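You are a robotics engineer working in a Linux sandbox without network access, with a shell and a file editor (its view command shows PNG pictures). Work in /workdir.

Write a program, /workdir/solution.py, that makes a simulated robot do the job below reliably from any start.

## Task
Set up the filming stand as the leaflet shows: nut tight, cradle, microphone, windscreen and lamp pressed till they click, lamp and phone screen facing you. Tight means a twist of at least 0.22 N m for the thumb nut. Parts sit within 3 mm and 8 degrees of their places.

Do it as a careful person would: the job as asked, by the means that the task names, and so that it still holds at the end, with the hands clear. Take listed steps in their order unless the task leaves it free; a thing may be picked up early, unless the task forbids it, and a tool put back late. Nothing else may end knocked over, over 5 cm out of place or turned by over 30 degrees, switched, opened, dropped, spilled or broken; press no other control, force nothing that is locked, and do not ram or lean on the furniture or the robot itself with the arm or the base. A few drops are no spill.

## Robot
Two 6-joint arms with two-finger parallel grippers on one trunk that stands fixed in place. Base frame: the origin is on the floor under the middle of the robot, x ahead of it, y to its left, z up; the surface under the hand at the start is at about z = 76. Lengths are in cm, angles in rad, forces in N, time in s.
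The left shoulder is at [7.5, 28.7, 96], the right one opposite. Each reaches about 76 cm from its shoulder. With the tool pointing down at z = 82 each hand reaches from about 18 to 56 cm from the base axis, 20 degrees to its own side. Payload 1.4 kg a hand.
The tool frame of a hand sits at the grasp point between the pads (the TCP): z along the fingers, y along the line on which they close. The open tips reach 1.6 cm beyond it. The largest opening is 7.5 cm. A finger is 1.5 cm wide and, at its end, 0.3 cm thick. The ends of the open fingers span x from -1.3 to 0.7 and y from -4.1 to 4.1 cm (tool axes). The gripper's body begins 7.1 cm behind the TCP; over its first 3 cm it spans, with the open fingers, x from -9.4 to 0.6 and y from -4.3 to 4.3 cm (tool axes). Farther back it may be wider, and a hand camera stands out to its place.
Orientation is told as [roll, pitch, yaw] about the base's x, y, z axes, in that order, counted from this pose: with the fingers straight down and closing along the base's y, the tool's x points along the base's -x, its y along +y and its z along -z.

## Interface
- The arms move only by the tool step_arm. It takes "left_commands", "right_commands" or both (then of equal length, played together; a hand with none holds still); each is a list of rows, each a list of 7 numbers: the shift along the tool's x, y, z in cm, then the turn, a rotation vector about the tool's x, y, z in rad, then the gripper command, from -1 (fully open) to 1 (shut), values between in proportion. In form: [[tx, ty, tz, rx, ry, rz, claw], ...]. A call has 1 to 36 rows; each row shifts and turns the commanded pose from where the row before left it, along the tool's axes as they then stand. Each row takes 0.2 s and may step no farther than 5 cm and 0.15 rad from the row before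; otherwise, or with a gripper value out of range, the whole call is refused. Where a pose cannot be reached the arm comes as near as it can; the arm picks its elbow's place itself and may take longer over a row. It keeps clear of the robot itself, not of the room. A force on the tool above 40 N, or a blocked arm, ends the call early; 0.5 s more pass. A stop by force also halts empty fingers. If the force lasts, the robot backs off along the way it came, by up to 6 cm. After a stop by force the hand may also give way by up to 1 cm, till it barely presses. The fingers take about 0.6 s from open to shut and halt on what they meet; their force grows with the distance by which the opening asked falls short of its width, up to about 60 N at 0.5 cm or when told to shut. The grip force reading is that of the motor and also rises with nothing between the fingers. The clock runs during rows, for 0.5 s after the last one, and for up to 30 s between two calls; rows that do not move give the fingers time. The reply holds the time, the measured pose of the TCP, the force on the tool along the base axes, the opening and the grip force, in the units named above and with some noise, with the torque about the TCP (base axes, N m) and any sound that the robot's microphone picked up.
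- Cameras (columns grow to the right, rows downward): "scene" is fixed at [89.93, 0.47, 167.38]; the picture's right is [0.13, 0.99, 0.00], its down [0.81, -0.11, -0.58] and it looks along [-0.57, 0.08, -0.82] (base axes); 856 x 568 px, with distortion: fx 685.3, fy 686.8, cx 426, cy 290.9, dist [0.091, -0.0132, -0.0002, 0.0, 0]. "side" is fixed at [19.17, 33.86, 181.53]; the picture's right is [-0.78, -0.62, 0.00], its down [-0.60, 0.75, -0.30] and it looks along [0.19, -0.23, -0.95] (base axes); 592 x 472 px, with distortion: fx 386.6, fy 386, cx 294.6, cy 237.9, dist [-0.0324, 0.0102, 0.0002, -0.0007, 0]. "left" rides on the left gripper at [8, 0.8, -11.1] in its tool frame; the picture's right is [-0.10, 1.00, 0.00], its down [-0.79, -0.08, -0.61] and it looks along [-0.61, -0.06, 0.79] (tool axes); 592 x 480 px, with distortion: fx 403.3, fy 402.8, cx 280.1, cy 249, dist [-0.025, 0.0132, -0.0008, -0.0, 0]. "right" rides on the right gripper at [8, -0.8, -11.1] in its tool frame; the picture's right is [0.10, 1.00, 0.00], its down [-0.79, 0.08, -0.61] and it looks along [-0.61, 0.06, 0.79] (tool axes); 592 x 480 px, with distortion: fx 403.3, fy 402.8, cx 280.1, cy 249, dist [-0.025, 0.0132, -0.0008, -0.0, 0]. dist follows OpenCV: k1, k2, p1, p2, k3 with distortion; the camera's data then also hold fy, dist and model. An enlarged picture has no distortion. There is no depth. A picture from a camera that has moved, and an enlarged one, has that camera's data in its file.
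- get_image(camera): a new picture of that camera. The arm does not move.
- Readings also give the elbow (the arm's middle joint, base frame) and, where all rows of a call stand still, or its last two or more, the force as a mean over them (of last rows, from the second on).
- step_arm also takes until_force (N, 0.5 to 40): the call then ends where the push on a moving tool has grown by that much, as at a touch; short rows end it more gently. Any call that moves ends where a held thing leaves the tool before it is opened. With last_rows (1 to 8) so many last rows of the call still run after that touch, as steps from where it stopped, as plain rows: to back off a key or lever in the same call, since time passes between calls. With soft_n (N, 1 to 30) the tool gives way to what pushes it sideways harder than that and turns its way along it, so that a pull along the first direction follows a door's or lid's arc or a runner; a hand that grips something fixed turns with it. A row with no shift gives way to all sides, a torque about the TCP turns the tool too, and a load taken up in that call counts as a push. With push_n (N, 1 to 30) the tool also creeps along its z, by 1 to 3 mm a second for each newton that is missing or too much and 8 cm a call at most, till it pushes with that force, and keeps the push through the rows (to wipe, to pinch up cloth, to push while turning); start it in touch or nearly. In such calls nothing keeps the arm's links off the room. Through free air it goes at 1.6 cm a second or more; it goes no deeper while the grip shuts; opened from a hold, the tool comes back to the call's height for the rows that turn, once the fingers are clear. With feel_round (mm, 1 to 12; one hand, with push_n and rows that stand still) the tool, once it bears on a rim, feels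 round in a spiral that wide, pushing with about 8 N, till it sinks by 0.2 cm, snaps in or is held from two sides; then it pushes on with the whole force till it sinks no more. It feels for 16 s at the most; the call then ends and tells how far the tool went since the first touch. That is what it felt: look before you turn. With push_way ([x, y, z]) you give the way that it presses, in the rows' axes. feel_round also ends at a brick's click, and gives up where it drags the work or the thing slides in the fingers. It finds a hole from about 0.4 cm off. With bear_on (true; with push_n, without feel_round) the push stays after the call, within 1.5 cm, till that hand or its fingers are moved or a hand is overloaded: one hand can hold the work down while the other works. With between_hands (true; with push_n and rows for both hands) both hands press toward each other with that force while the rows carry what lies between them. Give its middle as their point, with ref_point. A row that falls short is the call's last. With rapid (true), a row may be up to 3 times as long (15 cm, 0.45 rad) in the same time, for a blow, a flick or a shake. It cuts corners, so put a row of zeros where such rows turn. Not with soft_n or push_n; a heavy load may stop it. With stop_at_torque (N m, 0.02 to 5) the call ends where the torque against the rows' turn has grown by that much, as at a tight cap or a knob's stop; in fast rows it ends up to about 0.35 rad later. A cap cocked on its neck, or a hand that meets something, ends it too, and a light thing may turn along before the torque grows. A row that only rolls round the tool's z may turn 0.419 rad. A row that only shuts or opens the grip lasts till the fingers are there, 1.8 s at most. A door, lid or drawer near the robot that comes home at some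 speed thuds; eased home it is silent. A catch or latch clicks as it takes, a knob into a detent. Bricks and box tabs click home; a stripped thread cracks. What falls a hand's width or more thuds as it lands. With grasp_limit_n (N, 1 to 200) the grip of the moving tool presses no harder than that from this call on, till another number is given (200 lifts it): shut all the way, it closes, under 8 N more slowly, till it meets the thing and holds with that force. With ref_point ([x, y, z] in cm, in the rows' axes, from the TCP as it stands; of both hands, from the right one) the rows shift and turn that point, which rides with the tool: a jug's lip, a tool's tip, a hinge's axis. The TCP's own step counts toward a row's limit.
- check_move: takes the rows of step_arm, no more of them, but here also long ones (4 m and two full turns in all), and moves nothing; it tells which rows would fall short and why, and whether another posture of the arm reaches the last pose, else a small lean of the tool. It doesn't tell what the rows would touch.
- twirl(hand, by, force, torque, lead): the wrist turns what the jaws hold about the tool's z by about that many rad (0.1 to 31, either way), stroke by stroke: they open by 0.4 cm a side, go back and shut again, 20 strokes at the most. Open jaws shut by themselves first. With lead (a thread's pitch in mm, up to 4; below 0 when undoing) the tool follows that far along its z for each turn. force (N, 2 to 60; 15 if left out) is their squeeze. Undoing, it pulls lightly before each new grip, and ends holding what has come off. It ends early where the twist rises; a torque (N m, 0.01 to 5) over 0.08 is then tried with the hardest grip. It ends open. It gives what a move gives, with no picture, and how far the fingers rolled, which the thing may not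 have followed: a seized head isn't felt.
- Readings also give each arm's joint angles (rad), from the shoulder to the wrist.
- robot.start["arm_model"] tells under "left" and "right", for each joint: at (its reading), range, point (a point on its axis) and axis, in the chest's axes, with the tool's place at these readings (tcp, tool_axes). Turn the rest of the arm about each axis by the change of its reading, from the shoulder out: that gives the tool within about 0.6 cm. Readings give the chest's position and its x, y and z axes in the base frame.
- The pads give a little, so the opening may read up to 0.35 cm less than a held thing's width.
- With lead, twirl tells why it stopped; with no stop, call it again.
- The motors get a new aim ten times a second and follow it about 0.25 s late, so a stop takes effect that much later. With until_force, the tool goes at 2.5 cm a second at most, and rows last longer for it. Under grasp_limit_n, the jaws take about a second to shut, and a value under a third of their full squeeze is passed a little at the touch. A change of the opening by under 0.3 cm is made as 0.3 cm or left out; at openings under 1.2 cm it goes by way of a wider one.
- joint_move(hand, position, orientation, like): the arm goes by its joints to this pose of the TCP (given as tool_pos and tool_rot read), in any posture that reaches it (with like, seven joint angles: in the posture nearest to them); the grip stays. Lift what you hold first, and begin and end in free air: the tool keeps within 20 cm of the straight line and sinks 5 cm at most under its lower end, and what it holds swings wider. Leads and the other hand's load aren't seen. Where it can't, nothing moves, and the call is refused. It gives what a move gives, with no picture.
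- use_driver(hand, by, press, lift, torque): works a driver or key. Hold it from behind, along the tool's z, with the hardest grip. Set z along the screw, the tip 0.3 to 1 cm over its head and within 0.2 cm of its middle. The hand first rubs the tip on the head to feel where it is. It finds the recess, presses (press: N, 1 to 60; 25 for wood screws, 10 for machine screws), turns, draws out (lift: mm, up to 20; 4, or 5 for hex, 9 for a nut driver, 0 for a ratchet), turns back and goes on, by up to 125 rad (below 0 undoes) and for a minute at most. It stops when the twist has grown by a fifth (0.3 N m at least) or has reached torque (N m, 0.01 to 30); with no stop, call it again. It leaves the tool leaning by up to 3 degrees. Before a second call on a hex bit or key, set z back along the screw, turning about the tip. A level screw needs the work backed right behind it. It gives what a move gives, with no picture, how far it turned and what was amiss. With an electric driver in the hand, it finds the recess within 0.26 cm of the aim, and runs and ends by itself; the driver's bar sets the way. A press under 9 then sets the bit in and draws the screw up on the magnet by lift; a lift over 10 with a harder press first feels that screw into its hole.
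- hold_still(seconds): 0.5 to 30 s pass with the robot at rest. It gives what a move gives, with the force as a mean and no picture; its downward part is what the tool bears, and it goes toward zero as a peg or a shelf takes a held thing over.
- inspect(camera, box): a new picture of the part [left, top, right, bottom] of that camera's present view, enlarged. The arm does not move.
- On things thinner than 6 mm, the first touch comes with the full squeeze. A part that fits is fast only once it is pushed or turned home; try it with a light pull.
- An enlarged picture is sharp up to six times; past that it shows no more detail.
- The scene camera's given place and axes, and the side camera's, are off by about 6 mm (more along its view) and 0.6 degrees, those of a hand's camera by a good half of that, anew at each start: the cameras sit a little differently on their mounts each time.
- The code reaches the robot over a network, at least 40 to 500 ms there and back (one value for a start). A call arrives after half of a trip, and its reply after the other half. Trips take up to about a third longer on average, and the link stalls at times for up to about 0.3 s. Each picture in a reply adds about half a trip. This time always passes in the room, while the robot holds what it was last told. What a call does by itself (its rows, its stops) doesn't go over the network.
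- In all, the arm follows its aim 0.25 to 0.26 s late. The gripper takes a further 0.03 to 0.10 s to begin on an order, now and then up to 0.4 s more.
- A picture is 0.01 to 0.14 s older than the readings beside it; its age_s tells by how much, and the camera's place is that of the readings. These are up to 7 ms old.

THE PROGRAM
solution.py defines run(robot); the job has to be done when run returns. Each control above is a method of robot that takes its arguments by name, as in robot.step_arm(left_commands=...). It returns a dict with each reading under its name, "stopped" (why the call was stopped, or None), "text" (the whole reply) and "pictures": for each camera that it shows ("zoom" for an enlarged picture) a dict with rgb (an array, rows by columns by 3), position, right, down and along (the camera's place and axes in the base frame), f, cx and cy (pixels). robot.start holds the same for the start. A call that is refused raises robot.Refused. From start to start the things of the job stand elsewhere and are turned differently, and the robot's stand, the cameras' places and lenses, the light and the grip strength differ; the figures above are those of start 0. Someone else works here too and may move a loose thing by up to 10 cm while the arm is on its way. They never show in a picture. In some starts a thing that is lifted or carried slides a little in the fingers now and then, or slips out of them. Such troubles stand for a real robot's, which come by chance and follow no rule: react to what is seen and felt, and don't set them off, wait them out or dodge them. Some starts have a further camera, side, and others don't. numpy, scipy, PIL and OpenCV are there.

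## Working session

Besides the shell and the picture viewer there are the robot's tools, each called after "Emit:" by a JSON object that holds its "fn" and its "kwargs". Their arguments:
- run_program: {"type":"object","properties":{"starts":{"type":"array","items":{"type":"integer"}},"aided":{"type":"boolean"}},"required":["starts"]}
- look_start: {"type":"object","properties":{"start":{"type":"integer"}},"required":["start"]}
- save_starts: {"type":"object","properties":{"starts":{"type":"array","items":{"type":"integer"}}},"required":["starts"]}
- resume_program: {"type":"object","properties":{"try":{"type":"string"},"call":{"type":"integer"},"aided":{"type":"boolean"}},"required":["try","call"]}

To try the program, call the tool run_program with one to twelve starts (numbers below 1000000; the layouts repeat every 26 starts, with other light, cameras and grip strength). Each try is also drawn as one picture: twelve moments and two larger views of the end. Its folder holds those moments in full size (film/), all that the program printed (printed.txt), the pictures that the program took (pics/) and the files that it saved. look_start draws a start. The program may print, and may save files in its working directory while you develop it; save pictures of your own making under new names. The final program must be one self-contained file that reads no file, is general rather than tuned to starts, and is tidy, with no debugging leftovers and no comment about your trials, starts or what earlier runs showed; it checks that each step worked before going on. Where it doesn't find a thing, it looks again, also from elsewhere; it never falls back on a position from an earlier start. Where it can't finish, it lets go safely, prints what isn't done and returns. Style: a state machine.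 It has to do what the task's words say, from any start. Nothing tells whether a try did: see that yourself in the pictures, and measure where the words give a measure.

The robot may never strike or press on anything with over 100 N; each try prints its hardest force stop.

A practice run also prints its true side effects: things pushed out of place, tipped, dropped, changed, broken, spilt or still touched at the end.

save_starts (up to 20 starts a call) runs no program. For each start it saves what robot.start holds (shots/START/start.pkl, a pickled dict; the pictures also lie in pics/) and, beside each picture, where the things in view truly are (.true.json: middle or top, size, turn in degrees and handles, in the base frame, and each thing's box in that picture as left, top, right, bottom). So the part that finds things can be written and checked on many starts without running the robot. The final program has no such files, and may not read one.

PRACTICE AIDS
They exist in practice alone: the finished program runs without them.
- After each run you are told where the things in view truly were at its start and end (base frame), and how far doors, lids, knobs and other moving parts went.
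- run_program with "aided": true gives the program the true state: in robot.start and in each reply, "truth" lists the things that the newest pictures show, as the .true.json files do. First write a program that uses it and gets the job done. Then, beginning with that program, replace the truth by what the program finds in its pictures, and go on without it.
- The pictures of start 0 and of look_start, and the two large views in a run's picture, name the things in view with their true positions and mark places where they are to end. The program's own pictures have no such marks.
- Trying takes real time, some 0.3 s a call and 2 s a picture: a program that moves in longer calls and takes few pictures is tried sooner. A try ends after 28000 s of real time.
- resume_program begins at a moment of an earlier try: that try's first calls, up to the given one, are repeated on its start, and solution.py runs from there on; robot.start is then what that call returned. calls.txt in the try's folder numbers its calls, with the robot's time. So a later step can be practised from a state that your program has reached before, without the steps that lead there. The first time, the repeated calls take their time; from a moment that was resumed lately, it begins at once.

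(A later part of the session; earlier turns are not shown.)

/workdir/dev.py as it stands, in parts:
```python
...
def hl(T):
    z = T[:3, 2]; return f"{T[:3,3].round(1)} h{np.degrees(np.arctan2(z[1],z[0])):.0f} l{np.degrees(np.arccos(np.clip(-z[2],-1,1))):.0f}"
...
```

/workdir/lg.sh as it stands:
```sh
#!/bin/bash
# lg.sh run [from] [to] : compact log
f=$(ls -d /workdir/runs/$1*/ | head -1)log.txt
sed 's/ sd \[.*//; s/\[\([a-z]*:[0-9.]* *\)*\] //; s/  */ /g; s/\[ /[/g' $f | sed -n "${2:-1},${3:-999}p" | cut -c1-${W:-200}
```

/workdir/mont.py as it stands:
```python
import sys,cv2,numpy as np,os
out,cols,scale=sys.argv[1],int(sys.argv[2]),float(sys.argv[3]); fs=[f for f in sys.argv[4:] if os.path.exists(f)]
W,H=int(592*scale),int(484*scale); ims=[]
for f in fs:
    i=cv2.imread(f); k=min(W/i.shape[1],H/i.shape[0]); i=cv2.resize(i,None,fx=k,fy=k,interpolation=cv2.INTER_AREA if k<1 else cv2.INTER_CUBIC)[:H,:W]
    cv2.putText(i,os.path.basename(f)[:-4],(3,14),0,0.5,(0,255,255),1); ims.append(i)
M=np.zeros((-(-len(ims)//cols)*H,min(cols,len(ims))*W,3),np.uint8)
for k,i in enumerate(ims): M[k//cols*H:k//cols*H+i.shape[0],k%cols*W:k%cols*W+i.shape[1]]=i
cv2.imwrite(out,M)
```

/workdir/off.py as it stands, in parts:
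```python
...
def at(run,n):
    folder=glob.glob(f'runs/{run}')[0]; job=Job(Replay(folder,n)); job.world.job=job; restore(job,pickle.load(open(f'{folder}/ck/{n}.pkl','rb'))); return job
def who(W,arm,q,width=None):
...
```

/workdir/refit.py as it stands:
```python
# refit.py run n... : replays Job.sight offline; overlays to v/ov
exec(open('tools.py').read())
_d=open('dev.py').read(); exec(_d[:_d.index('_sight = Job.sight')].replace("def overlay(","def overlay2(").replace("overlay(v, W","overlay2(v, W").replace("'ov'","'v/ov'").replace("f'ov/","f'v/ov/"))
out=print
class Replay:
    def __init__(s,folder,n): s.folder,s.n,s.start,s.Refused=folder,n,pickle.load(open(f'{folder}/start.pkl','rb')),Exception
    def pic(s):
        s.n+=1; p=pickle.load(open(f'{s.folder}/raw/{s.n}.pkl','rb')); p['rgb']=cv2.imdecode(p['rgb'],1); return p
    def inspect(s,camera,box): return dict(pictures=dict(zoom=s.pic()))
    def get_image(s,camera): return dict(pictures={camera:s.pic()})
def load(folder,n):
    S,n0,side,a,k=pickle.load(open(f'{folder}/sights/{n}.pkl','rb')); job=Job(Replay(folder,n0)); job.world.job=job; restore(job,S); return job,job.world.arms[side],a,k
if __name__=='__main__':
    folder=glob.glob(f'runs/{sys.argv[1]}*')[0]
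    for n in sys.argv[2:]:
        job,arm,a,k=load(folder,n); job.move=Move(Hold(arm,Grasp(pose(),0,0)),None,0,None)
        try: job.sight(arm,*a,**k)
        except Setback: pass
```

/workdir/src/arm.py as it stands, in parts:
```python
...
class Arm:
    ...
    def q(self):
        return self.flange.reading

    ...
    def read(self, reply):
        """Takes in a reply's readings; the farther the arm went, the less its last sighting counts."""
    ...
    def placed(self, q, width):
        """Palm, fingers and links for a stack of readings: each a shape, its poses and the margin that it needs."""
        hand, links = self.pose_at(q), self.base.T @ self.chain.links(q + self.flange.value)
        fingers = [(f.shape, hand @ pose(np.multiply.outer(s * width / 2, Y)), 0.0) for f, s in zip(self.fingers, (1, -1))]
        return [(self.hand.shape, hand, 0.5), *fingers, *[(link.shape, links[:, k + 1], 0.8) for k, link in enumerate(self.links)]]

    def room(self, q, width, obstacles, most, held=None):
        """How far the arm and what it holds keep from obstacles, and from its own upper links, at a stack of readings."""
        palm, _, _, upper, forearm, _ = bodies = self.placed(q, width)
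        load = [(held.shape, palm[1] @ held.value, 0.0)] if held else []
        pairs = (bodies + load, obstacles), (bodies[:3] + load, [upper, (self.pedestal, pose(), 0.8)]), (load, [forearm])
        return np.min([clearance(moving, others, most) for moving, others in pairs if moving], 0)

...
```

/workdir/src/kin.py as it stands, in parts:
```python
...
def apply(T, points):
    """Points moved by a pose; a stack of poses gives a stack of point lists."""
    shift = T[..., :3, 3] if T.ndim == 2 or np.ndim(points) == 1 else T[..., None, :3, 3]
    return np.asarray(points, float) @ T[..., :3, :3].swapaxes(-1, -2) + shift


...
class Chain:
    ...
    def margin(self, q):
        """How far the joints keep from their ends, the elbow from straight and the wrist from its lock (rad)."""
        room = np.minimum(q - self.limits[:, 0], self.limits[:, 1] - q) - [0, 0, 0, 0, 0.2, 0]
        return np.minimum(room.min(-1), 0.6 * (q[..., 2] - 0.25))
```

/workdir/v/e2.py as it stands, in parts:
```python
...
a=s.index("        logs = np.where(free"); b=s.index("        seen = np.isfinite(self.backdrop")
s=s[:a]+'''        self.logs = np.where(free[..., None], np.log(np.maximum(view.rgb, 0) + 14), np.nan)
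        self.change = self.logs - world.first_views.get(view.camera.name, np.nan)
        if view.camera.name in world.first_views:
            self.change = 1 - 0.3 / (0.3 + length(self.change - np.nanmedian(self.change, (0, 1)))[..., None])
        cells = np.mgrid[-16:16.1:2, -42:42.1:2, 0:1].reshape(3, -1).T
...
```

```bash
cd /workdir; cat src/world.py src/grasp.py src/hand.py; cat dev.py
```

```text
# ---------------------------------------------------------------- the scene

TABLE, BOARD = 76.0, 0.9  # height of the top, and thickness of the board on it
SHAPES = dict(foot=foot_shape, remote=remote_shape, bar=bar_shape, nut=nut_shape, cradle=cradle_shape,
              microphone=microphone_shape, windscreen=windscreen_shape, phone=phone_shape, lamp=lamp_shape)
HOLDERS = dict(foot=pose([5, 0, 0]), bar=pose([-12, 1, 1]), phone=pose([7.5, -32, 0]) @ turn(Z, 90), lamp=pose([7, 30, 1.2]))
ROUND = ('nut', 'microphone', 'windscreen')
TWINS = dict(  # turns after which a part looks much the same
    cradle=[half_turn(X, 1.58 * Z)], microphone=[half_turn(X, 2.01 * Z)],
    remote=[half_turn(axis, 0.585 * Z) for axis in (Y, Z)], bar=half_turn(np.eye(3), [0, -2, 0.5]))
SWINGS = [*turn(Y, [-35, 35, -70, 70]), *turn(X, [-25, 25])]  # how a part may have turned in the fingers
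Trial = namedtuple('Trial', 'merit fit values covariance')


def headings(thing, rest):
    """The turns about the vertical that tell a lying part's poses apart."""
    return turn(Z, np.arange(0, 360, 360 if thing.name in ROUND and rest[2, 2] > 0.9 else 15))


def room_shape():
    """The table and the leaflet, in the board's frame."""
    leaflet = np.array([at_height(rectangle(depth, 46) + [x, 0], z) for x, depth, z in ((30, 19.5, -0.9), (33, 1.0, 28))])
    return Shape(4.0).solid(box((-20, 60), (-100, 100), (-5, -BOARD))).solid(leaflet)


class World:
    """The arms, the cameras and the things, as far as they have been seen."""

    def __init__(self, robot):
        self.robot, self.belief, self.rng = robot, Belief(), np.random.default_rng(0)
        self.arms = {side: Arm(robot, self.belief, side) for side in HANDS}
        self.arms['right'].partner, self.arms['left'].partner = self.arms.values()
        self.lenses = {side: arm.lens for side, arm in self.arms.items()}
        self.fixed = [name for name in ('scene', 'side') if name in robot.start['pictures']]
        for name in self.fixed:
            picture = robot.start['pictures'][name]
            camera = Frame(self.belief, name, None, camera_pose(picture))
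            self.lenses[name] = Lens(picture, camera.loosen([0.6, 0.6, 1.2], 0.6, camera.T))
        self.board = Frame(self.belief, 'board', None, pose([45, 5, TABLE + BOARD]), board_shape())
        self.room = Frame(self.belief, 'room', self.board, shape=room_shape())
        self.things = {name: Frame(self.belief, name, self.board, HOLDERS.get(name, pose()), make())
                       for name, make in SHAPES.items()}
        self.trunk, self.missing = trunk_shape(), {self.things[name] for name in RESTS}
        self.first_views, self.distrusted = {}, {thing: [] for thing in self.things.values()}
        self.votes = dict.fromkeys(self.things.values(), math.inf)  # by how much each part's pose is ahead of its twin

    def known(self):
        return [self.board] + [thing for thing in self.things.values() if thing not in self.missing]

    def holder(self, thing):
        return next((arm for arm in self.arms.values() if thing.parent is arm.hand), None)

    def obstacles(self, without=()):
        things = [(thing.shape, thing.T, 0.0) for thing in self.known() + [self.room] if thing not in without]
        return things + [(self.trunk, pose(), 0.0)]

    def solids(self):
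        return self.known() + [self.room] + [body for arm in self.arms.values() for body in arm.bodies]

    def take(self, name, point=None, radius=0.0):
        """A new view, enlarged round a point if one is given."""
        lens = self.lenses[name]
        if point is not None:
            middle, depth = lens.project(point)
            half = lens.size * max(1 / 12, radius * lens.f / max(depth, 1) / lens.size[1])
            if half[1] < 0.42 * lens.size[1]:
                middle = np.clip(middle, half, lens.size - half)
                reply = self.robot.inspect(camera=name, box=[int(v) for v in np.r_[middle - half, middle + half]])
                return View(reply['pictures']['zoom'], lens.camera)
        return View(self.robot.get_image(camera=name)['pictures'][name], lens.camera)

    def fit(self, views, bodies, count=3):
        return Fit(self.belief, views, bodies, self.solids()).solve(count)

    def trials(self, frame, bodies, views, doubts, about=None, turned=np.eye(4)):
        """Fits things with ever wider doubts (cm, degrees) of a frame, till the views bear them out; changes nothing."""
        belief, home, covariance, tried = self.belief, self.belief.values(), self.belief.covariance, []
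        for shift, degrees in doubts:
            belief.covariance, frame.value = covariance.copy(), frame.value @ turned
            belief.refresh()
            frame.loosen(shift, degrees, about)
            fit = self.fit(views, bodies)
            tried.append(Trial(fit.quality - 0.05 * len(tried), fit, belief.values(), belief.covariance))
            belief.set(home)
            if fit.quality > 0.62:
                break
        belief.covariance = covariance
        return max(tried, key=lambda trial: trial.merit)

    def adopt(self, trial):
        """Takes up a trial's result if the views bear it out."""
        if trial.fit.quality > 0.3:
            self.belief.covariance = trial.covariance
            self.belief.set(trial.values)
            trial.fit.keep()
        return trial.fit.quality

    def learn(self, view, bodies):
        """Ties a view to things that it shows; where they fit badly, the hand may be off or the foot pushed."""
        arm, foot = self.arms.get(view.camera.name), self.things['foot']
        doubts = [(0, 0), (0.3, 1.0)] if arm and bodies is not arm.fingers else [(0, 0)]
        best = self.trials(arm.hand if arm else view.camera, bodies, [view], doubts)
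        if best.fit.share(foot) < 0.45 and best.fit.shares.get(foot, (0, 0))[1] > 25:
            pushed = self.trials(foot, bodies, [view], [([0.8, 0.8, 0], [0, 0, 5])])
            best = pushed if pushed.merit > max(best.merit + 0.08, 0.45) else best
        return self.adopt(best)

    def look(self, cameras, point=None, radius=0.0, without=None):
        """New views, each tied to the things that it shows, but for one that may have moved."""
        views = []
        for name in cameras:
            own = name in self.arms and point is not None and length(self.arms[name].hand.position - point) < 18
            views.append(self.take(name, None if own else point, radius))
            if own:
                self.learn(views[-1], self.arms[name].fingers)
            self.learn(views[-1], [thing for thing in self.known() if without not in thing.line()])
        return views

    def watchers(self, thing, point, first):
        """The cameras that add the most to a first one's view of a thing round a point, the best first."""
        cloud = apply(thing.T, thing.shape.cloud)
        cloud = cloud[np.argsort(length(cloud - point))[:max(20, (length(cloud - point) < 4).sum())]]
        others, merits = [body for body in self.solids() if body is not thing], {}
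        for name, lens in self.lenses.items():
            shown, ray = lens.shows(cloud, others).mean(), point - lens.camera.position
            if name != first and shown > 0.2:
                across = length(np.cross(unit(ray), unit(point - self.lenses[first].camera.position)))
                merits[name] = shown * (0.3 + across) * min(lens.f / length(ray), 8)
        return sorted(merits, key=merits.get, reverse=True)

    def shown(self, thing, views):
        """The largest share of a thing that one of the views should show."""
        others = [body for body in self.solids() if body is not thing]
        return max(view.shows(apply(thing.T, thing.shape.cloud), others).mean() for view in views)

    def reshape(self, thing):
        """The foam gives in a grip, and springs back."""
        if thing.name == 'windscreen':
            holder = self.holder(thing)
            thing.shape = windscreen_shape(thing.value[1, :3] * (np.clip(0.96 - holder.width / 3.4, 0, 0.5) if holder else 0))

    def measure(self, thing, views, doubts, about=None):
        """Fits a thing anew; gives how well the views bear it out, and whether it turned out to lie end for end."""
        about = pose(apply(thing.T, thing.shape.middle)) if about is None else about
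        self.reshape(thing)
        best, turned = self.trials(thing, [thing], views, doubts, about), False
        if self.holder(thing) and len(views) > 1 and best.fit.quality < 0.62:
            shifted = self.trials(thing.parent, [thing], views, [(0.5, 2.0)], about)
            best = shifted if shifted.merit > best.merit + 0.03 else best
            for swing in SWINGS if best.fit.quality < 0.45 else ():
                swung = self.trials(thing, [thing], views, doubts[-1:], about, inv(thing.value) @ swing @ thing.value)
                best = swung if swung.merit > max(best.merit + 0.15, 0.5) else best
        if thing.name in TWINS and self.votes[thing] < 150:
            twin = max((self.trials(thing, [thing], views, doubts, about, T) for T in TWINS[thing.name]), key=lambda t: t.fit.support(thing))
            votes = self.votes[thing] + best.fit.support(thing) - twin.fit.support(thing)
            turned = votes < 0 and twin.fit.quality > 0.3
            best, self.votes[thing] = (twin, -votes) if turned else (best, max(votes, 0))
        return self.adopt(best), turned

    def find_board(self, views):
        """Searches the table within the arms' reach for the board with the things in its holders."""
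        doubts, tried = self.belief.covariance.copy(), []
        for x, y in itertools.product((35, 45, 55), (-9, 0, 9, 18)):
            self.board.put(None, pose([x, y, TABLE + BOARD])).loosen([4, 4, 0.3], [0.1, 0.1, 2])
            fit = self.fit(views[:1], self.known(), 1)
            tried.append((fit.quality, self.board.T))
            fit.drop()
        self.belief.covariance = doubts
        self.board.put(None, max(tried, key=lambda t: t[0])[1]).loosen([1.5, 1.5, 0.3], [0.1, 0.1, 1])
        if self.learn(views[0], self.known()) < 0.3:
            return False
        for view in views[1:]:
            self.learn(view, self.known())
        for name in HOLDERS:
            self.things[name].loosen([0.06, 0.06, 0.02], [0.3, 0.3, 0.4])
        return True

    def rest(self, thing, T, shift=0.5, degrees=8.0, lean=0.3):
        """Takes a thing to lie about there; a round one on its side is rolled so that its x points down."""
        self.missing.discard(thing)
        if thing.name in ROUND and abs(T[2, 2]) < 0.8:
            T = T @ turn(Z, math.degrees(math.atan2(-T[2, 1], -T[2, 0])))
        about = pose(apply(T, thing.shape.cloud.mean(0)))
        self.reshape(thing.put(self.board, T).loosen([shift, shift, lean / 15], [lean, lean, degrees], about))

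    def distrust(self, thing):
        """Takes a thing to be missing, and less likely to be found in the same pose."""
        self.missing.add(thing)
        self.distrusted[thing].append(thing.T)


# ---------------------------------------------------------------- the leaflet's steps, and how each part can be held

Grasp = namedtuple('Grasp', 'T width cost depth slack', defaults=[3.5, 0.0])  # T is the tool's pose in the part's frame
Step = namedtuple('Step', 'part on seat turns entry snug sway squeeze fasten weight lift', defaults=[None, 0.0, 1.2])
LYING = turn(Y, 90)
RESTS = dict(remote=pose(), nut=pose(), windscreen=pose(),
             cradle=pose([-1.58, 0, 0.795]) @ LYING, microphone=pose([-2.0, 0, 1.03]) @ LYING)
STEPS = [  # seat on the part that bears it; turns that look alike; heights at which it meets and binds; tilt allowed
    Step('remote', 'foot', pose(RING), 1, 0.4, 0.22, 6, squeeze=20),
    Step('bar', 'foot', pose(POST + 6.07 * Z), 1, 5.33, 0.0, 18, squeeze=60, weight=2.0),
    Step('nut', 'foot', pose(POST + 7.05 * Z), 24, 4.35, 1.05, 6, squeeze=20, fasten='tighten'),
    Step('cradle', 'bar', pose([0, -13.47, 1]), 2, 0.85, 0.58, 6, squeeze=45, fasten='press', weight=0.3),
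    Step('microphone', 'bar', pose([0, 10.5, 1]), 24, 0.85, 0.5, 6, squeeze=45, fasten='press', weight=0.4),
    Step('windscreen', 'microphone', pose(4.02 * Z), 24, 2.25, 0.9, 7, squeeze=12, fasten='press'),
    Step('phone', 'cradle', pose(0.42 * Z), 1, 2.74, 0.0, 6, squeeze=40, weight=1.7, lift=3.4),
    Step('lamp', 'foot', pose(POST + 9.25 * Z), 1, 2.15, 0.9, 6, squeeze=50, fasten='press', weight=1.6, lift=3.4)]
LEANS = (-30, -15, 0, 12, 24, 34, 44)


def pinch(point, heading, lean, roll=0.0, deep=1.0):
    """The tool's pose with a point between its pads, this deep from their tips."""
    return tool_pose(point, heading, lean, roll) @ pose([0.1 + 0.3 * max(deep - 0.6, 0), 0, deep - 1.66])


def low_pinch(point, heading, lean, deep=0.6, tilt=0.0, width=0.0):
    """A pinch above a point, with the lower fingertip down at its height; tilt leans the hand toward one finger."""
    T = pose(point) @ turn(Z, heading) @ turn(X, tilt) @ pinch((0, 0, 0), 0, lean, deep=deep)
    tips = np.vstack([(FINGER.reshape(-1, 3) + Y * (width / 2 + 0.6)) * [1, side, 1] for side in (1, -1)])
    rise = point[2] - apply(T, tips)[:, 2].min()
    return pose(-rise * T[:3, 2] / -T[2, 2] if tilt else rise * Z) @ T


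def lean_cost(lean):
    return (max(lean - 20, 0) / 35) ** 2 + (min(lean, 0) / 35) ** 2


def remote_grasps():
    for heading, lean, tilt in itertools.product(range(0, 360, 15), LEANS, (0, -10, 10)):
        way, slant = turn(Z, heading)[:2, 1], abs(heading % 180 - 90)
        across = (EGG - [0, 0.45]) @ way
        point, width = [*([0, 0.45] + way * (across.max() + across.min()) / 2), 0.2 if slant or tilt else 0.6], np.ptp(across)
        cost = lean_cost(lean) + 5 * bool(slant or tilt) + 2 * math.sin(math.radians(2 * slant)) + 0.2 * abs(tilt)
        T = low_pinch(point, heading, lean, 0.45, tilt, width)
        yield Grasp(T, width, cost)
        yield Grasp(half_turn(Y, 0.585 * Z) @ T, width, cost + 5)


def round_grasps(width, height, floor, middle, endwise):
    """From above, from the side and, for a part that has tipped over, at these headings across its ends."""
    for heading, lean in itertools.product(range(0, 360, 15), LEANS):
        yield Grasp(low_pinch([0, 0, floor], heading, lean, 0.7), width, lean_cost(lean))
    for heading, lean, side in itertools.product((0, 180), range(55, 131, 15), (1, -1)):
        yield Grasp(pinch([0, 0, middle], heading, side * lean, deep=0.7), width, 4.0)
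    for heading, lean, side in itertools.product(endwise, LEANS, (1, -1)):
        yield Grasp(pose(height / 2 * Z) @ inv(LYING) @ pinch((0, 0, 0), side * heading, lean, deep=0.7), height, 5 + lean_cost(lean))


def bar_grasps():
    for y, heading, lean in itertools.product((-5, -2.5, 0, 2.5), (90, -90), LEANS):
        cost = lean_cost(lean) + 0.1 * abs(y + 1)
        yield Grasp(pinch([0, y, 0.5], heading, lean), 3.0, cost)
        for over, tilt in itertools.product((0, 180), (0, -28, 28)):
            low = pose(0.5 * Z) @ turn(Y, over + tilt) @ low_pinch([0, y, -0.9 if tilt else -0.3], heading, lean)
< truncated lines 257-267 >
    for y, heading, lean in itertools.product((-2.6, 0, 2.6), (90, -90), range(-165, 181, 15)):
        yield Grasp(pinch([0, y, 1.9], heading, lean), 1.59, 0.4 * abs(y) + 5 * (abs(lean) > 90))


def microphone_grasps():
    lying = inv(RESTS['microphone'])
    for x, heading, lean in itertools.product((-0.6, 0.6, 1.4), (0, 180), (-40, *LEANS)):
        yield Grasp(lying @ low_pinch([x, 0, 0.22], heading, lean, 0.8), 2.06, 0.5 * lean_cost(lean) + 0.3 * abs(x))
    for x, heading, lean, tilt in itertools.product((-0.6, 1.0), (0, 180), (-20, 0, 24), (-18, 18)):
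        yield Grasp(lying @ pose(1.03 * Z) @ turn(X, tilt) @ pose(-1.03 * Z) @ low_pinch([x, 0, 0.66], heading, lean, 0.5),
                    2.06, 3.0, slack=0.15)
    for heading, lean in itertools.product((-25, 25, 155, 205), (-20, 0, 24, 40)):
        yield Grasp(lying @ low_pinch([0.3, 0, 0.22], heading, lean, 0.8), 2.9, 6.0)


def phone_grasps():
    points = [(y, z) for y in (-1.6, 1.6) for z in (3.0, 7.3, 10.3)] + [(0, 12.4)]
    for (y, z), heading, lean in itertools.product(points, (90, -90), range(-150, 181, 20)):
        yield Grasp(pinch([0, y, z], heading, lean, deep=1.5), 0.8, 0.1 * math.hypot(y, z - 7.3))
    for z, heading, lean in itertools.product((5.0, 7.3, 10.0, 12.5), (0, 180), range(-130, 131, 20)):
        yield Grasp(pinch([0, 0, z], heading, lean), 7.2, 2.0 + 0.1 * abs(z - 7.3))
    for z, side, heading, lean in itertools.product((5.0, 7.3, 9.6), (90, -90), (0, 180), LEANS):
        yield Grasp(pose(z * Z) @ turn(Y, side) @ low_pinch([0, 0, -0.22], heading, lean), 7.2, 4.0 + lean_cost(lean) + 0.1 * abs(z - 7.3))


def lamp_grasps():
    for hour in (0, 1, 2, 3, 4, 5, 7, 8, 9, 10, 11):
        dial, cost = pose(11.35 * Z) @ turn(X, 30 * hour), 5.5 * math.sin(hour * math.pi / 6) ** 2
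        for heading, lean in itertools.product((90, -90), range(-60, 61, 15)):
            yield Grasp(dial @ pinch([0, 0, 6.8], heading, lean, deep=1.2), 2.02, min(2 * cost, 5.5) + 0.3)
        for heading, roll in itertools.product(range(-50, 51, 10), (90, -90)):
            front = dial @ pinch([0, 0, 6.75], heading, 90, roll, 0.6) @ pose(0.5 * X)
            yield Grasp(front, 2.5, cost + 0.5 + (heading / 60) ** 2)
            if heading in (-20, 0, 20):
                yield Grasp(turn(Z, 180) @ front, 2.5, 6.0)


GRASPS = dict(remote=remote_grasps, bar=bar_grasps, nut=lambda: round_grasps(3.46, 1.52, 0.3, 0.9, [90]),
              cradle=cradle_grasps, microphone=microphone_grasps, windscreen=lambda: round_grasps(3.4, 4.0, 0.6, 1.5, [45, 90, 135]),
              phone=phone_grasps, lamp=lamp_grasps)


# ---------------------------------------------------------------- the robot's own shapes

FINGER = np.array([  # sections from root to tip: pad and back on the camera's side, then back and pad on the far side
    [(0.70, 0.23, -5.20), (0.52, 2.62, -5.56), (-6.73, 1.20, -5.09), (-6.73, 0.34, -5.09)],
    [(0.70, 0.05, -1.50), (0.51, 0.76, -1.07), (-3.30, 0.50, -1.32), (-3.30, 0.10, -1.32)],
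    [(0.59, 0.00, 0.35), (0.48, 0.51, 0.42), (-1.87, 0.30, 0.25), (-1.87, 0.01, 0.25)],
    [(0.43, 0.00, 1.66), (0.50, 0.27, 1.69), (-0.61, 0.20, 1.66), (-0.61, 0.01, 1.66)]])
FINGER_ROOT = np.array([[(0.8, 0.3, -7.0), (0.8, 3.0, -7.0), (-9.4, 2.4, -7.0), (-9.4, 0.3, -7.0)],
                        [(0.8, 0.3, -5.7), (0.8, 3.0, -5.7), (-9.4, 2.4, -5.7), (-9.4, 0.3, -5.7)], FINGER[0]])
OPEN = 7.5


def finger_shape(side):
    rings, root = (r[:, ::side] * [1, side, 1] for r in (FINGER, FINGER_ROOT))
    shape = Shape(0.45).loft(rings, METAL, solid=False, creases=False)
    for k in range(len(rings) - 1):
        shape.solid(rings[k:k + 2])
    shape.grain = 1.0
    return shape.solid(root)


def palm_shape(camera):
    """Rail, motor and camera, in the tool's frame."""
    shape = Shape(1.0).solid(box((-9.2, 0.6), (-4.3, 4.3), (-9.0, -7.1))).solid(box((-10.0, -7.0), (-1.8, 1.8), (-12.0, -8.8)))
    shape.solid(rod((-4.4, 0, -8.8), (-4.4, 0, -21.0), 3.2))
    shape.solid(box((-1.1, 1.1), (-1.1, 1.1), (-2.3, -0.1)), camera)
    return shape.solid(rod((-2, 0, -11.8), apply(camera, -1.8 * Z), 0.6))


def trunk_shape():
    """The plate that bears the arms, and the mast on it."""
    return Shape(2.5).solid(box((-6, 17), (-42, 42), (78, 86))).solid(rod((0, 0, 86), (0, 0, 130), 4.5))


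def link_shapes(chain):
    """Upper arm, forearm and wrist housing, where they lie in the arm model's posture."""
    _, shoulder, elbow, pitch = chain.points[:4]
    across, outward = chain.axes[1], unit(chain.points[4] - chain.wrist)
    fore = unit(pitch - elbow)
    upper = Shape(2.5).solid(rod(shoulder, elbow, 4.2))
    forearm = Shape(2.0).solid(rod(elbow + 5 * np.cross(fore, across), pitch, 3.8)).solid(rod(elbow - 4 * across, elbow + 4 * across, 5.5))
    housing = Shape(1.2).solid(rod(pitch - 3.8 * across, pitch + 3.8 * across, 3.5))
    housing.solid(rod(chain.wrist + 3.3 * outward, chain.wrist + 9.5 * outward, 3.3))
    return upper, forearm, housing.solid(rod(pitch, chain.wrist + 5.5 * outward, 3.2))


# ================================================================ development only
import os, pickle, time, traceback, sys, glob
np.set_printoptions(precision=2, suppress=True, linewidth=200)
import ctypes, resource
cv2.setNumThreads(1)
    for _n in ('openblas_set_num_threads', 'openblas_set_num_threads64_', 'scipy_openblas_set_num_threads', 'scipy_openblas_set_num_threads64_'):
        try: getattr(ctypes.CDLL(_l), _n)(1)
        except AttributeError: pass
CFG = dict(stop_at=None, resume=None, state=None, overlays=True)
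_t0 = time.time(); _log = None
def out(*a):
    global _log
    if _log is None: _log = open('log.txt', 'w')
    print(*a, file=_log, flush=True)
class Spy:
    def __init__(s, robot): s.r = robot; s.start = robot.start; s.Refused = robot.Refused; s.n = 0; s.last = robot.start; s.hist = []
    def __getattr__(s, k):
        f = getattr(s.r, k)
        def call(**kw):
            r = f(**kw); s.n += 1
            if 'clock' in r: s.last = r
            if k in ('inspect', 'get_image'):
                p = dict(next(iter(r['pictures'].values()))); p['rgb'] = cv2.imencode('.png', p['rgb'])[1]; os.makedirs('raw', exist_ok=True); pickle.dump(p, open(f'raw/{s.n}.pkl', 'wb'))
            for l in r['text'].split('\n') if k not in ('inspect', 'get_image') else ():
                if l.strip() and l.split(':')[0] not in s.start and 'joints allow' not in l and 'mean force' not in l and 'stops so far' not in l or l.startswith('stopped'): out('   >>', s.n, l[:400])
            return r
        return call
def overlay(view, bodies, others, flip):
    im = (255 * (np.clip(view.rgb, 0, 255) / 255) ** 0.7).astype(np.uint8)[:, :, ::-1].copy()
    for b in bodies:
        o = Outline(view, b, others, 5.0)
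        if len(o) < 2: continue
        o.place().candidates(4); g, t = o.misfit(1.8)
        for p, tt in zip(o.uv, t):
            u, v = np.round(p).astype(int); im[v:v + 2, u:u + 2] = (0, 255, 0) if tt > .35 else (255, 0, 255)
    return cv2.rotate(im, cv2.ROTATE_180) if flip else im
def rel(A, B):
    E = inv(A) @ B; return f"{(E[:3,3]*10).round(1)}mm {np.degrees(rotvec(E[:3,:3])).round(1)}"
def hl(T):
    z = T[:3, 2]; return f"{T[:3,3].round(1)} h{np.degrees(np.arctan2(z[1],z[0])):.0f} l{np.degrees(np.arccos(np.clip(-z[2],-1,1))):.0f}"
def snapshot(job):
    W = job.world; F = W.belief.frames
    return dict(values=W.belief.values(), parents=[F.index(f.parent) if f.parent else None for f in F], cov=W.belief.covariance,
                missing=[t.name for t in W.missing], votes={t.name: v for t, v in W.votes.items()}, todo=[s.part + '_' * (s.on == 'board') for s in job.todo], shaded=[s.part for s in job.shaded], fastened=[t.name for t in job.fastened],
                arms={h: {k: v for k, v in vars(a).items() if isinstance(v, (np.ndarray, float, int))} | dict(q=a.q) for h, a in W.arms.items()},
                extra={k: v for k, v in vars(job).items() if isinstance(v, (np.ndarray, float, int, bool, str))})
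def restore(job, S):
    W = job.world; F = W.belief.frames
    for f, p in zip(F, S['parents']): f.parent = None if p is None else F[p]
    for h, a in W.arms.items():
        d = dict(S['arms'][h]); a.flange.reading = d.pop('q'); vars(a).update(d)
    W.belief.set(S['values']); W.belief.covariance = S['cov']; W.missing = {W.things[n] for n in S['missing']}
    W.votes.update({W.things[n]: v for n, v in S.get('votes', {}).items()})
    job.fastened = {W.things[n] for n in S.get('fastened', [])}
    by = {s.part: s for s in STEPS} | {s.part + '_': aside(s) for s in STEPS}; job.shaded = [by[n] for n in S.get('shaded', [])]; job.todo = [by[n] for n in S['todo']]; vars(job).update(S['extra'])
def patch(cls, name, after):
    f = getattr(cls, name)
    def g(self, *a, **k):
        r = f(self, *a, **k); after(self, r, *a, **k); return r
    setattr(cls, name, g)
def _learn(W, q, view, bodies, *a, **k):
    view.q = q
def _measure(W, q, thing, views, *a, **k):
    n = W.robot.n; J = W.job
    s = f"  {n} see {thing.name} {q[0]:.2f}{' TURNED' if q[1] else ''}{' v%.0f' % W.votes[thing] if thing.name in TWINS else ''} [" + ' '.join(f"{v.camera.name}:{getattr(v,'q',0):.2f}" for v in views) + ']'
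    h = W.holder(thing)
    if h: s += f" inhand {rel(J.last_held,thing.value) if getattr(J,'last_held',None) is not None else ''}"; J.last_held = thing.value
    else: J.last_held = None
    if J.todo and thing is J.thing:
        base = J.bearer(J.step); S = J.seats(J.step); S = S[np.argmin(angle_between(S, thing.T))]
        if J.step.seat is not None and length(thing.position - S[:3, 3]) < 9 and (h or thing.parent is not W.board):
            s += f" toseat {rel(S,thing.T)} sd {(W.belief.spread(thing,base,thing.position)*10).round(2)}"
        elif not h and J.move: s += f" togrip {rel(thing.T@J.move.hold.grasp.T,J.move.hold.arm.hand.T)}"
    out(s)
    if CFG['overlays']: dump(W, views, n)
def dump(W, views, n):
    os.makedirs('ov', exist_ok=True)
    for v in views:
        fingers = W.arms[v.camera.name].fingers if v.camera.name in HANDS else []
        cv2.imwrite(f'ov/{n:04d}_{v.camera.name}.jpg', overlay(v, W.known() + fingers, W.solids(), v.camera.name in HANDS), [1, 88])
def _settle(arm, ok, T, point=None, **k):
    local = np.zeros(3) if point is None else apply(inv(arm._from), point)
    out(f"  {arm.robot.n} settle {bool(ok)} in {arm.robot.n-arm._n0} err {((apply(arm.hand.T,local)-apply(T,local))*10).round(1)} {angle_between(T,arm.hand.T):.1f}deg margin {arm.chain.margin(arm.q):.2f}")
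_s = Arm.settle
def _settle0(arm, *a, **k):
    arm._n0, arm._from = arm.robot.n, arm.hand.T; return _s(arm, *a, **k)
Arm.settle = _settle0
patch(World, 'learn', _learn); patch(World, 'measure', _measure); patch(Arm, 'settle', _settle)
patch(Arm, 'grip', lambda a, r, w, f=None: out(f"  {a.robot.n} grip {a.side} {w:.1f} {f} -> {a.width} {a.robot.last[a.side+'_grasp_force']}") if f else None)
def _look(W, views, *a, **k): W.looked = getattr(W, 'looked', [])[-5:] + [(W.robot.n, views)] if W.missing else []
patch(World, 'look', _look)
def _closer(W, r, thing, results): out(f"  closer {thing.name} {[(round(float(s), 2), apply(T, thing.shape.middle).round().tolist()) for s, T in results[:4]]} -> {r[0]:.2f}")
patch(Search, 'look_closer', _closer)
def _found(S, found):
    W = S.world
    out('  find', *[f"{t.name[:3]} {r[0][0]:.2f} {apply(r[0][1], t.shape.middle).round(1)} up{r[0][1][2,:3].round(1)}" for t, r in found.items()])
    for n, views in W.looked: dump(W, views, n)
    W.looked = []
patch(Search, 'run', _found)
def _route(R, m):
    s, T = '  route', R.thing.T
    while m:
        s += f" {m.hold.arm.side[0].upper()}{m.hold.grasp.width:.1f}{m.hold.grasp.T[:3,3].round(1)} {hl(T@m.hold.grasp.T)} > {hl(m.goal@m.hold.grasp.T)}{' ^' if m.aloft else ' _' if m.onward else ''}"; T = m.goal; m = m.onward
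    out(s, f'cost {R.cheapest()[1]:.1f}')
patch(Route, 'solve', _route)
_sight = Job.sight
def _sight0(job, arm, *a, **k):
    os.makedirs('sights', exist_ok=True); n = job.world.robot.n; S = snapshot(job); r = _sight(job, arm, *a, **k)
    pickle.dump((S, n, arm.side, a, k), open(f'sights/{job.world.robot.n}.pkl', 'wb')); return r
Job.sight = _sight0
def _follow(arm, r, path, load=None):
    J = arm.robot.job
    held = [t for t in J.world.things.values() if t.parent is arm.hand]
    if held: arm_c, arm.centre = arm.centre, apply(held[0].value, held[0].shape.middle)
    with open('lags.pkl', 'ab') as f: pickle.dump(dict(n=arm.robot.n, side=arm.side, held=held[0].name if held else None, loaded=load is not None, before=arm._before, q=arm.q, target=np.array(path)[-3:], cmd=arm.chain.inverse(arm.aim), droop=arm.droop(arm.q, arm.centre), lag=arm.lag.copy(), F=arm.force, M=arm.torque), f)
    if held: arm.centre = arm_c
    if load is not None and J.todo:
        out(f"    {arm.robot.n} push rows {len(path)} F {arm.force} M {arm.torque} w {arm.width} off {(J.offset()*10).round(1)}")
_f = Arm.follow
def _follow0(arm, *a, **k):
    arm._before = arm.q; return _f(arm, *a, **k)
Arm.follow = _follow0
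patch(Arm, 'follow', _follow)
class Halt(BaseException): pass
def traced(name):
    f = getattr(Job, name)
    def g(job):
        spy = job.world.robot; part = job.todo[0].part if job.todo else '-'
        out(f"== {spy.n} {part} {name} clock {spy.last['clock']:.0f} real {time.time()-_t0:.0f} cpu {time.process_time():.0f} mem {resource.getrusage(0).ru_maxrss//1024}")
        os.makedirs('ck', exist_ok=True); pickle.dump(snapshot(job), open(f'ck/{spy.n}.pkl', 'wb'))
        if CFG['stop_at'] == (part, name): raise Halt
        try: return f(job)
        except Setback as e: out('  !! SETBACK', e); raise
    setattr(Job, name, g)
def run(robot):
    for name in 'survey plan search pick set_down hand_over seat press tighten release check recover finish give_up clear_way mend'.split():
        if hasattr(Job, name): traced(name)
    spy = Spy(robot)
    try:
        if CFG['resume']:
            folder, n = CFG['resume']; spy.start = pickle.load(open(f'{folder}/start.pkl', 'rb')); spy.n = n
        pickle.dump(spy.start, open('start.pkl', 'wb'))
        job = Job(spy); job.world.job = spy.job = job
        if CFG['resume']:
            restore(job, pickle.load(open(f'{folder}/ck/{n}.pkl', 'rb')))
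            if 'clock' not in spy.last: spy.last = dict(clock=0)
            if CFG['state'] not in (None, 'plan') and CFG.get('replan', True): job.plan()
        if 'experiment' in globals(): experiment(job, spy)
        else: job.run(getattr(job, CFG['state'] or ('plan' if CFG['resume'] else 'survey')))
    except Halt: out('halted')
    except Exception: out(traceback.format_exc())
    out(f"== {spy.n} end clock {spy.last['clock']:.0f} real {time.time()-_t0:.0f} cpu {time.process_time():.0f} mem {resource.getrusage(0).ru_maxrss//1024}")
```

```bash
cd /workdir; W=260 ./lg.sh 037_start61 1 45; ls runs/037_start61 runs/037_start61/ck; cat off.py; cat t28.py
```

```text
== 0 remote survey clock 0 real 1 cpu 1 mem 92
 closer microphone [(0.52, [45.0, 33.0, 78.0]), (0.31, [44.0, 32.0, 78.0]), (0.23, [46.0, 36.0, 78.0]), (0.19, [47.0, 34.0, 78.0])] -> 0.67
 find win 0.74 [36.6 31.2 78.8] up[-0. -0. 1.] nut 0.85 [36.5 -15.4 77.6] up[-0. -0. 1.] rem 0.65 [63.3 -27.4 77.5] up[-0. 0. 1.] cra 0.71 [57.5 -34.3 77.7] up[-1. -0. 0.] mic 0.67 [45. 33. 77.9] up[-1. -0. 0.]
== 9 remote plan clock 18 real 79 cpu 21 mem 415
 route R4.2[-0.5 0.7 1.9] [62.9 -28.2 78.8] h69 l30 > [39.8 -23.8 78.8] h-75 l30 _ R3.3[0. -0.5 2.2] [39.7 -25. 79.1] h61 l44 > [48.8 5. 80.5] h91 l44 cost 15.9
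== 9 remote pick clock 18 real 84 cpu 24 mem 415
 14 see remote 0.89 v33 togrip [9.9 -0.9 -55.9]mm [2.5 -0.3 -4.1]
 16 settle False in 2 err [-0.6 1. -4.7] 0.7deg margin 0.22
 17 see remote 0.90 v46 togrip [-0.3 -3.4 -20. ]mm [0.5 -0. 0.2]
 18 settle True in 1 err [0.4 -0.7 1.2] 0.5deg margin 0.20
 19 see remote 0.92 v61 togrip [0.5 -0. -1.8]mm [0.3 0.2 0.2]
 20 settle True in 1 err [-0.1 -1. 1. ] 0.2deg margin 0.20
 21 grip right 0.0 20 -> 4.05 15.7
 24 see remote 0.84 v98 inhand 
== 24 remote plan clock 59 real 137 cpu 30 mem 415
 route R4.2[-0.4 0.6 2. ] [63.3 -27.8 80.7] h65 l30 > [40.3 -23.7 78.8] h-74 l30 _ R3.3[0. -0.5 2.2] [40.2 -24.9 79. ] h61 l44 > [49.1 5.2 80.4] h91 l44 cost 13.9
== 24 remote set_down clock 59 real 137 cpu 30 mem 415
 >> 26 stopped in row 29 (right hand): the held thing left the tool; the commanded pose is now the measured one
 !! SETBACK stopped in row 29 (right hand): the held thing left the tool; the commanded pose is now the measured one
== 28 remote recover clock 77 real 165 cpu 31 mem 415
 29 grip right 0.0 20 -> 0.0 12.9
== 29 remote plan clock 79 real 165 cpu 31 mem 415
== 29 remote search clock 79 real 165 cpu 31 mem 415
 closer remote [(0.72, [37.0, -25.0, 77.0]), (0.71, [37.0, -25.0, 78.0]), (0.54, [37.0, -25.0, 78.0]), (0.51, [37.0, -25.0, 78.0])] -> 0.84
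 find rem 0.84 [36.9 -24.5 77.5] up[-0. -0. 1.]
== 40 remote plan clock 86 real 205 cpu 45 mem 554
 route R3.3[0. -0.5 2.2] [36.4 -24.5 79.1] h-5 l44 > [49.2 5.3 80.5] h91 l44 cost 2.1
== 40 remote pick clock 86 real 206 cpu 46 mem 554
 44 see remote 0.84 v26 togrip [-17.6 0.6 -52.4]mm [0.4 1.1 -0. ]
 45 settle True in 1 err [-0.5 0.4 -0.2] 0.3deg margin 0.30
 46 see remote 0.00 v21 togrip [0.7 1.6 -23.8]mm [0.1 0.1 0. ]
 49 see remote 0.00 v7 togrip [0.7 1.7 -23.9]mm [0.1 0.1 0. ]
 !! SETBACK it does not show where it was
== 49 remote recover clock 114 real 243 cpu 53 mem 554
 >> 51 right hand out of reach, approached as far as the arm can: row 5 (row 5: the arm would meet the robot's body; short by 0.5 cm and 0.0 rad)
 !! SETBACK the right hand fell short
== 53 remote recover clock 124 real 250 cpu 54 mem 554
 >> 55 right hand out of reach, approached as far as the arm can: row 1 (row 1: the arm would meet the robot's body; short by 0.3 cm and 0.0 rad)
 !! SETBACK the right hand fell short
== 57 remote recover clock 127 real 253 cpu 54 mem 554
 >> 59 right hand out of reach, approached as far as the arm can: row 1 (row 1: the arm would meet the robot's body; short by 0.4 cm and 0.0 rad)
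 !! SETBACK the right hand fell short
== 61 remote recover clock 131 real 256 cpu 54 mem 554
 >> 63 right hand out of reach, approached as far as the arm can: row 1 (row 1: the arm would meet the robot's body; short by 0.5 cm and 0.0 rad)
 !! SETBACK the right hand fell short
runs/037_start61:
calls.txt
ck
film.png
lags.pkl
log.txt
ov
printed.txt
raw
sights
solution.py
start.pkl

runs/037_start61/ck:
0.pkl
24.pkl
28.pkl
29.pkl
40.pkl
49.pkl
53.pkl
57.pkl
61.pkl
65.pkl
69.pkl
73.pkl
77.pkl
81.pkl
85.pkl
89.pkl
9.pkl
# helpers: job at a checkpoint, offline
exec(open('refit.py').read().split("if __name__")[0])
def at(run,n):
    folder=glob.glob(f'runs/{run}')[0]; job=Job(Replay(folder,n)); job.world.job=job; restore(job,pickle.load(open(f'{folder}/ck/{n}.pkl','rb'))); return job
def who(W,arm,q,width=None):
    held=[t for t in W.known() if t.parent is arm.hand]; bodies=arm.placed(q[None],arm.width if width is None else width)
    bodies+=[(t.shape,bodies[0][1]@t.value,0.) for t in held]; o=arm.partner; res=[]
    obs=list(zip([t.name for t in W.known()+[W.room] if t not in held]+['trunk'],W.obstacles(held)))+[('other',x) for x in o.obstacles(o.q,o.width)]
    for bn,b in zip('palm f1 f2 upper fore housing load'.split(),bodies):
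        for on,ob in obs:
            g=clearance([b],[ob],2.3)[0]
            if g<2.2: res.append((round(g,2),bn,on))
    return sorted(res)
exec(open('off.py').read())
job=at(sys.argv[1],int(sys.argv[2])); W=job.world; t=job.thing; step=job.step
print(apply(inv(W.board.T),t.position).round(1), t.T[:3,2].round(2), W.board.position)
G=usable_grasps(t,W.arms['left']); holds=[Hold(a,g) for a in W.arms.values() for g in G]
c=reach_costs(holds,t.T[None],step.lift)[:,0]
for h,cc in zip(holds,c):
    if cc<NEVER:
        T=t.T@h.grasp.T; W.missing.add(t)
        print(h.arm.side,hl(T),'%.1f %.1f'%(h.grasp.cost,cc),contact_cost(W,h,t,t.T,step.lift)<NEVER,[(float(a),b,c) for a,b,c in who(W,h.arm,h.arm.joints_for(T),h.grasp.width+PLAY)[:3]])
print(len(G),(c<NEVER).sum())
```

```bash
cd /workdir; ls runs/037_start61/ov | tail -8; python3 mont.py v/m.png 3 0.8 runs/037_start61/ov/004[4-9]*; cat > t31.py <<'E'
exec(open('off.py').read())
for n in (49,53,57):
    job=at('037_start61',n); W=job.world; a=W.arms['right']
    print(n,hl(a.hand.T),a.q,a.chain.margin(a.q),who(W,a,a.q),a.room(a.q[None],a.width,[],2.5), 'cam',a.camera.position)
    b=a.placed(a.q[None],a.width)
    for nm,(s,T,m) in zip('palm f1 f2 upper fore housing'.split(),b):
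        P=apply(T[0],s.cloud); print('  ',nm,P.min(0),P.max(0))
E
python3 t31.py; cat src/kin.py | sed -n 60,149p
```

```text
0040_scene.jpg
0040_side.jpg
0044_right.jpg
0044_scene.jpg
0046_right.jpg
0049_right.jpg
0049_scene.jpg
0049_side.jpg
49 [ 34.8 -24.2  80.7] h-6 l44 [ 0.27  0.05  2.76 -0.36  1.81  0.27] 0.29581451844746987 [(np.float64(1.42), 'palm', 'trunk')] [2.5] cam [ 21.01 -23.36  83.41]
   palm [ 18.92 -28.65  81.87] [ 36.93 -19.24 101.04]
   f1 [ 29.69 -21.93  79.11] [ 38.1  -18.27  92.24]
   f2 [ 28.88 -29.25  79.09] [ 37.35 -26.32  92.22]
   upper [  3.54 -33.56  95.83] [ 13.08 -24.87 122.61]
   fore [  2.65 -34.43  99.78] [ 25.3  -21.3  127.74]
   housing [ 17.44 -29.61  95.34] [ 35.56 -18.2  104.66]
53 [ 32.8 -24.   83. ] h-5 l45 [ 0.31 -0.16  2.81 -0.22  1.83  0.29] 0.24511076339887872 [(np.float64(-0.61), 'palm', 'trunk')] [2.5] cam [ 18.96 -23.34  85.43]
   palm [ 16.89 -28.57  83.89] [ 34.68 -19.19 103.15]
   f1 [ 27.62 -21.39  81.44] [ 35.89 -17.8   94.6 ]
   f2 [ 26.8  -29.55  81.37] [ 35.13 -26.65  94.52]
   upper [ -0.31 -34.85  95.39] [ 11.75 -25.21 122.76]
   fore [ -2.72 -36.32 101.32] [ 22.65 -21.52 127.59]
   housing [ 14.98 -29.86  97.56] [ 33.13 -17.99 106.74]
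57 [ 32.9 -24.1  83.4] h-4 l46 [ 0.31 -0.18  2.81 -0.21  1.83  0.29] 0.24240128769037383 [(np.float64(-0.59), 'palm', 'trunk')] [2.5] cam [ 18.96 -23.39  85.72]
   palm [ 16.91 -28.66  84.2 ] [ 34.57 -19.25 103.5 ]
   f1 [ 27.63 -21.03  81.93] [ 35.83 -17.46  95.12]
   f2 [ 26.74 -30.04  81.82] [ 34.99 -27.1   94.97]
   upper [ -0.96 -35.08  95.27] [ 11.74 -25.21 122.75]
   fore [ -3.4  -36.55 101.54] [ 22.38 -21.62 127.48]
   housing [ 14.75 -29.97  97.99] [ 32.91 -18.12 107.04]


def between(A, B, shares):
    """Poses on the straight way from A to B."""
    shares = np.asarray(shares, float)[..., None]
    spin = rotvec(B[:3, :3] @ A[:3, :3].T)
    return pose(A[:3, 3] + shares * (B[:3, 3] - A[:3, 3]), rot(shares * spin) @ A[:3, :3])


def angle_between(A, B):
    cosine = ((A[..., :3, :3] * B[..., :3, :3]).sum((-1, -2)) - 1) / 2
    return np.degrees(np.arccos(np.clip(cosine, -1, 1)))


def length(v):
    return np.linalg.norm(v, axis=-1)


def unit(v):
    return np.asarray(v, float) / np.maximum(length(v), 1e-12)[..., None]


def wrap(angle):
    return (angle + math.pi) % (2 * math.pi) - math.pi


def tool_pose(position, heading=0.0, lean=0.0, roll=0.0):
    """Tool that leans from straight down toward the heading and is then rolled about its z (degrees)."""
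    return pose(position) @ turn(Z, heading) @ turn(-Y, lean) @ pose(rotation=TOOL_DOWN) @ turn(Z, roll)


class Chain:
    """Kinematics of one arm, from the robot's own arm model."""
    USED = [0, 1, 3, 4, 5, 6]

    def __init__(self, model, chest):
        self.zero = np.array(model['at'])[self.USED]
        self.limits = np.array(model['range'])[self.USED]
        self.points = np.array(model['point'])[self.USED] + chest
        self.axes = unit(np.array(model['axis'])[self.USED])
        u, _, vt = np.linalg.svd(np.array(model['tool_axes']).T)
        self.tool = pose(np.array(model['tcp']) + chest, u @ vt)
        a, b = self.axes[4:]
        self.wrist = self.points[4] + a * np.linalg.lstsq(np.c_[a, -b], self.points[5] - self.points[4], rcond=None)[0][0]

    def links(self, q):
        """The motion of each link from the model's posture."""
        R = rot((q - self.zero)[..., None] * self.axes)
        links = pose(self.points - (R @ self.points[..., None])[..., 0], R)
        for k in range(1, 6):
            links[..., k, :, :] = links[..., k - 1, :, :] @ links[..., k, :, :]
        return links

    def forward(self, q):
        return self.links(q)[..., 5, :, :] @ self.tool

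    def twists(self, q):
        """The tool's twist for each joint's turn, as columns."""
        links = self.links(q)
        axes = (links[..., :3, :3] @ self.axes[..., None])[..., 0]
        points = (links[..., :3, :3] @ self.points[..., None])[..., 0] + links[..., :3, 3]
        return np.concatenate([np.cross(points, axes), axes], -1).swapaxes(-1, -2)

    def inverse(self, T):
        """Joint angles for a tool pose, elbow up; the elbow comes out straight where it is out of reach."""
        p, w = self.points, self.axes
        radial = np.cross(w[1], Z)
        flat = lambda v: v @ radial - 1j * v[..., 2]
        motion = T @ inv(self.tool)
        wrist = apply(motion, self.wrist) - p[0]
        swing = wrap(np.arctan2(wrist[..., 1], wrist[..., 0]) - math.atan2(radial[1], radial[0]))
        back = rot(-swing[..., None] * Z)
        wrist, R = (back @ wrist[..., None])[..., 0] + p[0], back @ motion[..., :3, :3]
        pitch = np.angle(flat(R @ w[5]) / flat(w[5]))
        reach = flat(wrist - p[1]) - flat(self.wrist - p[3]) * np.exp(1j * pitch)
        upper, fore = flat(p[2] - p[1]), flat(p[3] - p[2])
        cosine = (abs(reach) ** 2 - abs(upper) ** 2 - abs(fore) ** 2) / (2 * abs(upper * fore))
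        elbow = np.arccos(np.clip(cosine, -1, 1)) - np.angle(fore / upper)
        shoulder = np.angle(reach / (upper + fore * np.exp(1j * elbow)))
        R = rot(-pitch[..., None] * w[1]) @ R
        yaw = np.arctan2(R @ w[5] @ np.cross(w[4], w[5]), R @ w[5] @ w[5])
        spun = rot(-yaw[..., None] * w[4]) @ R @ w[4]
        roll = np.arctan2(spun @ np.cross(w[5], w[4]), spun @ w[4])
        q = self.zero + np.stack([swing * w[0][2], shoulder, elbow, pitch - shoulder - elbow, yaw, roll], -1)
        return self.limits.mean(1) + wrap(q - self.limits.mean(1))

    def margin(self, q):
        """How far the joints keep from their ends, the elbow from straight and the wrist from its lock (rad)."""
        room = np.minimum(q - self.limits[:, 0], self.limits[:, 1] - q) - [0, 0, 0, 0, 0.2, 0]
        return np.minimum(room.min(-1), 0.6 * (q[..., 2] - 0.25))
```

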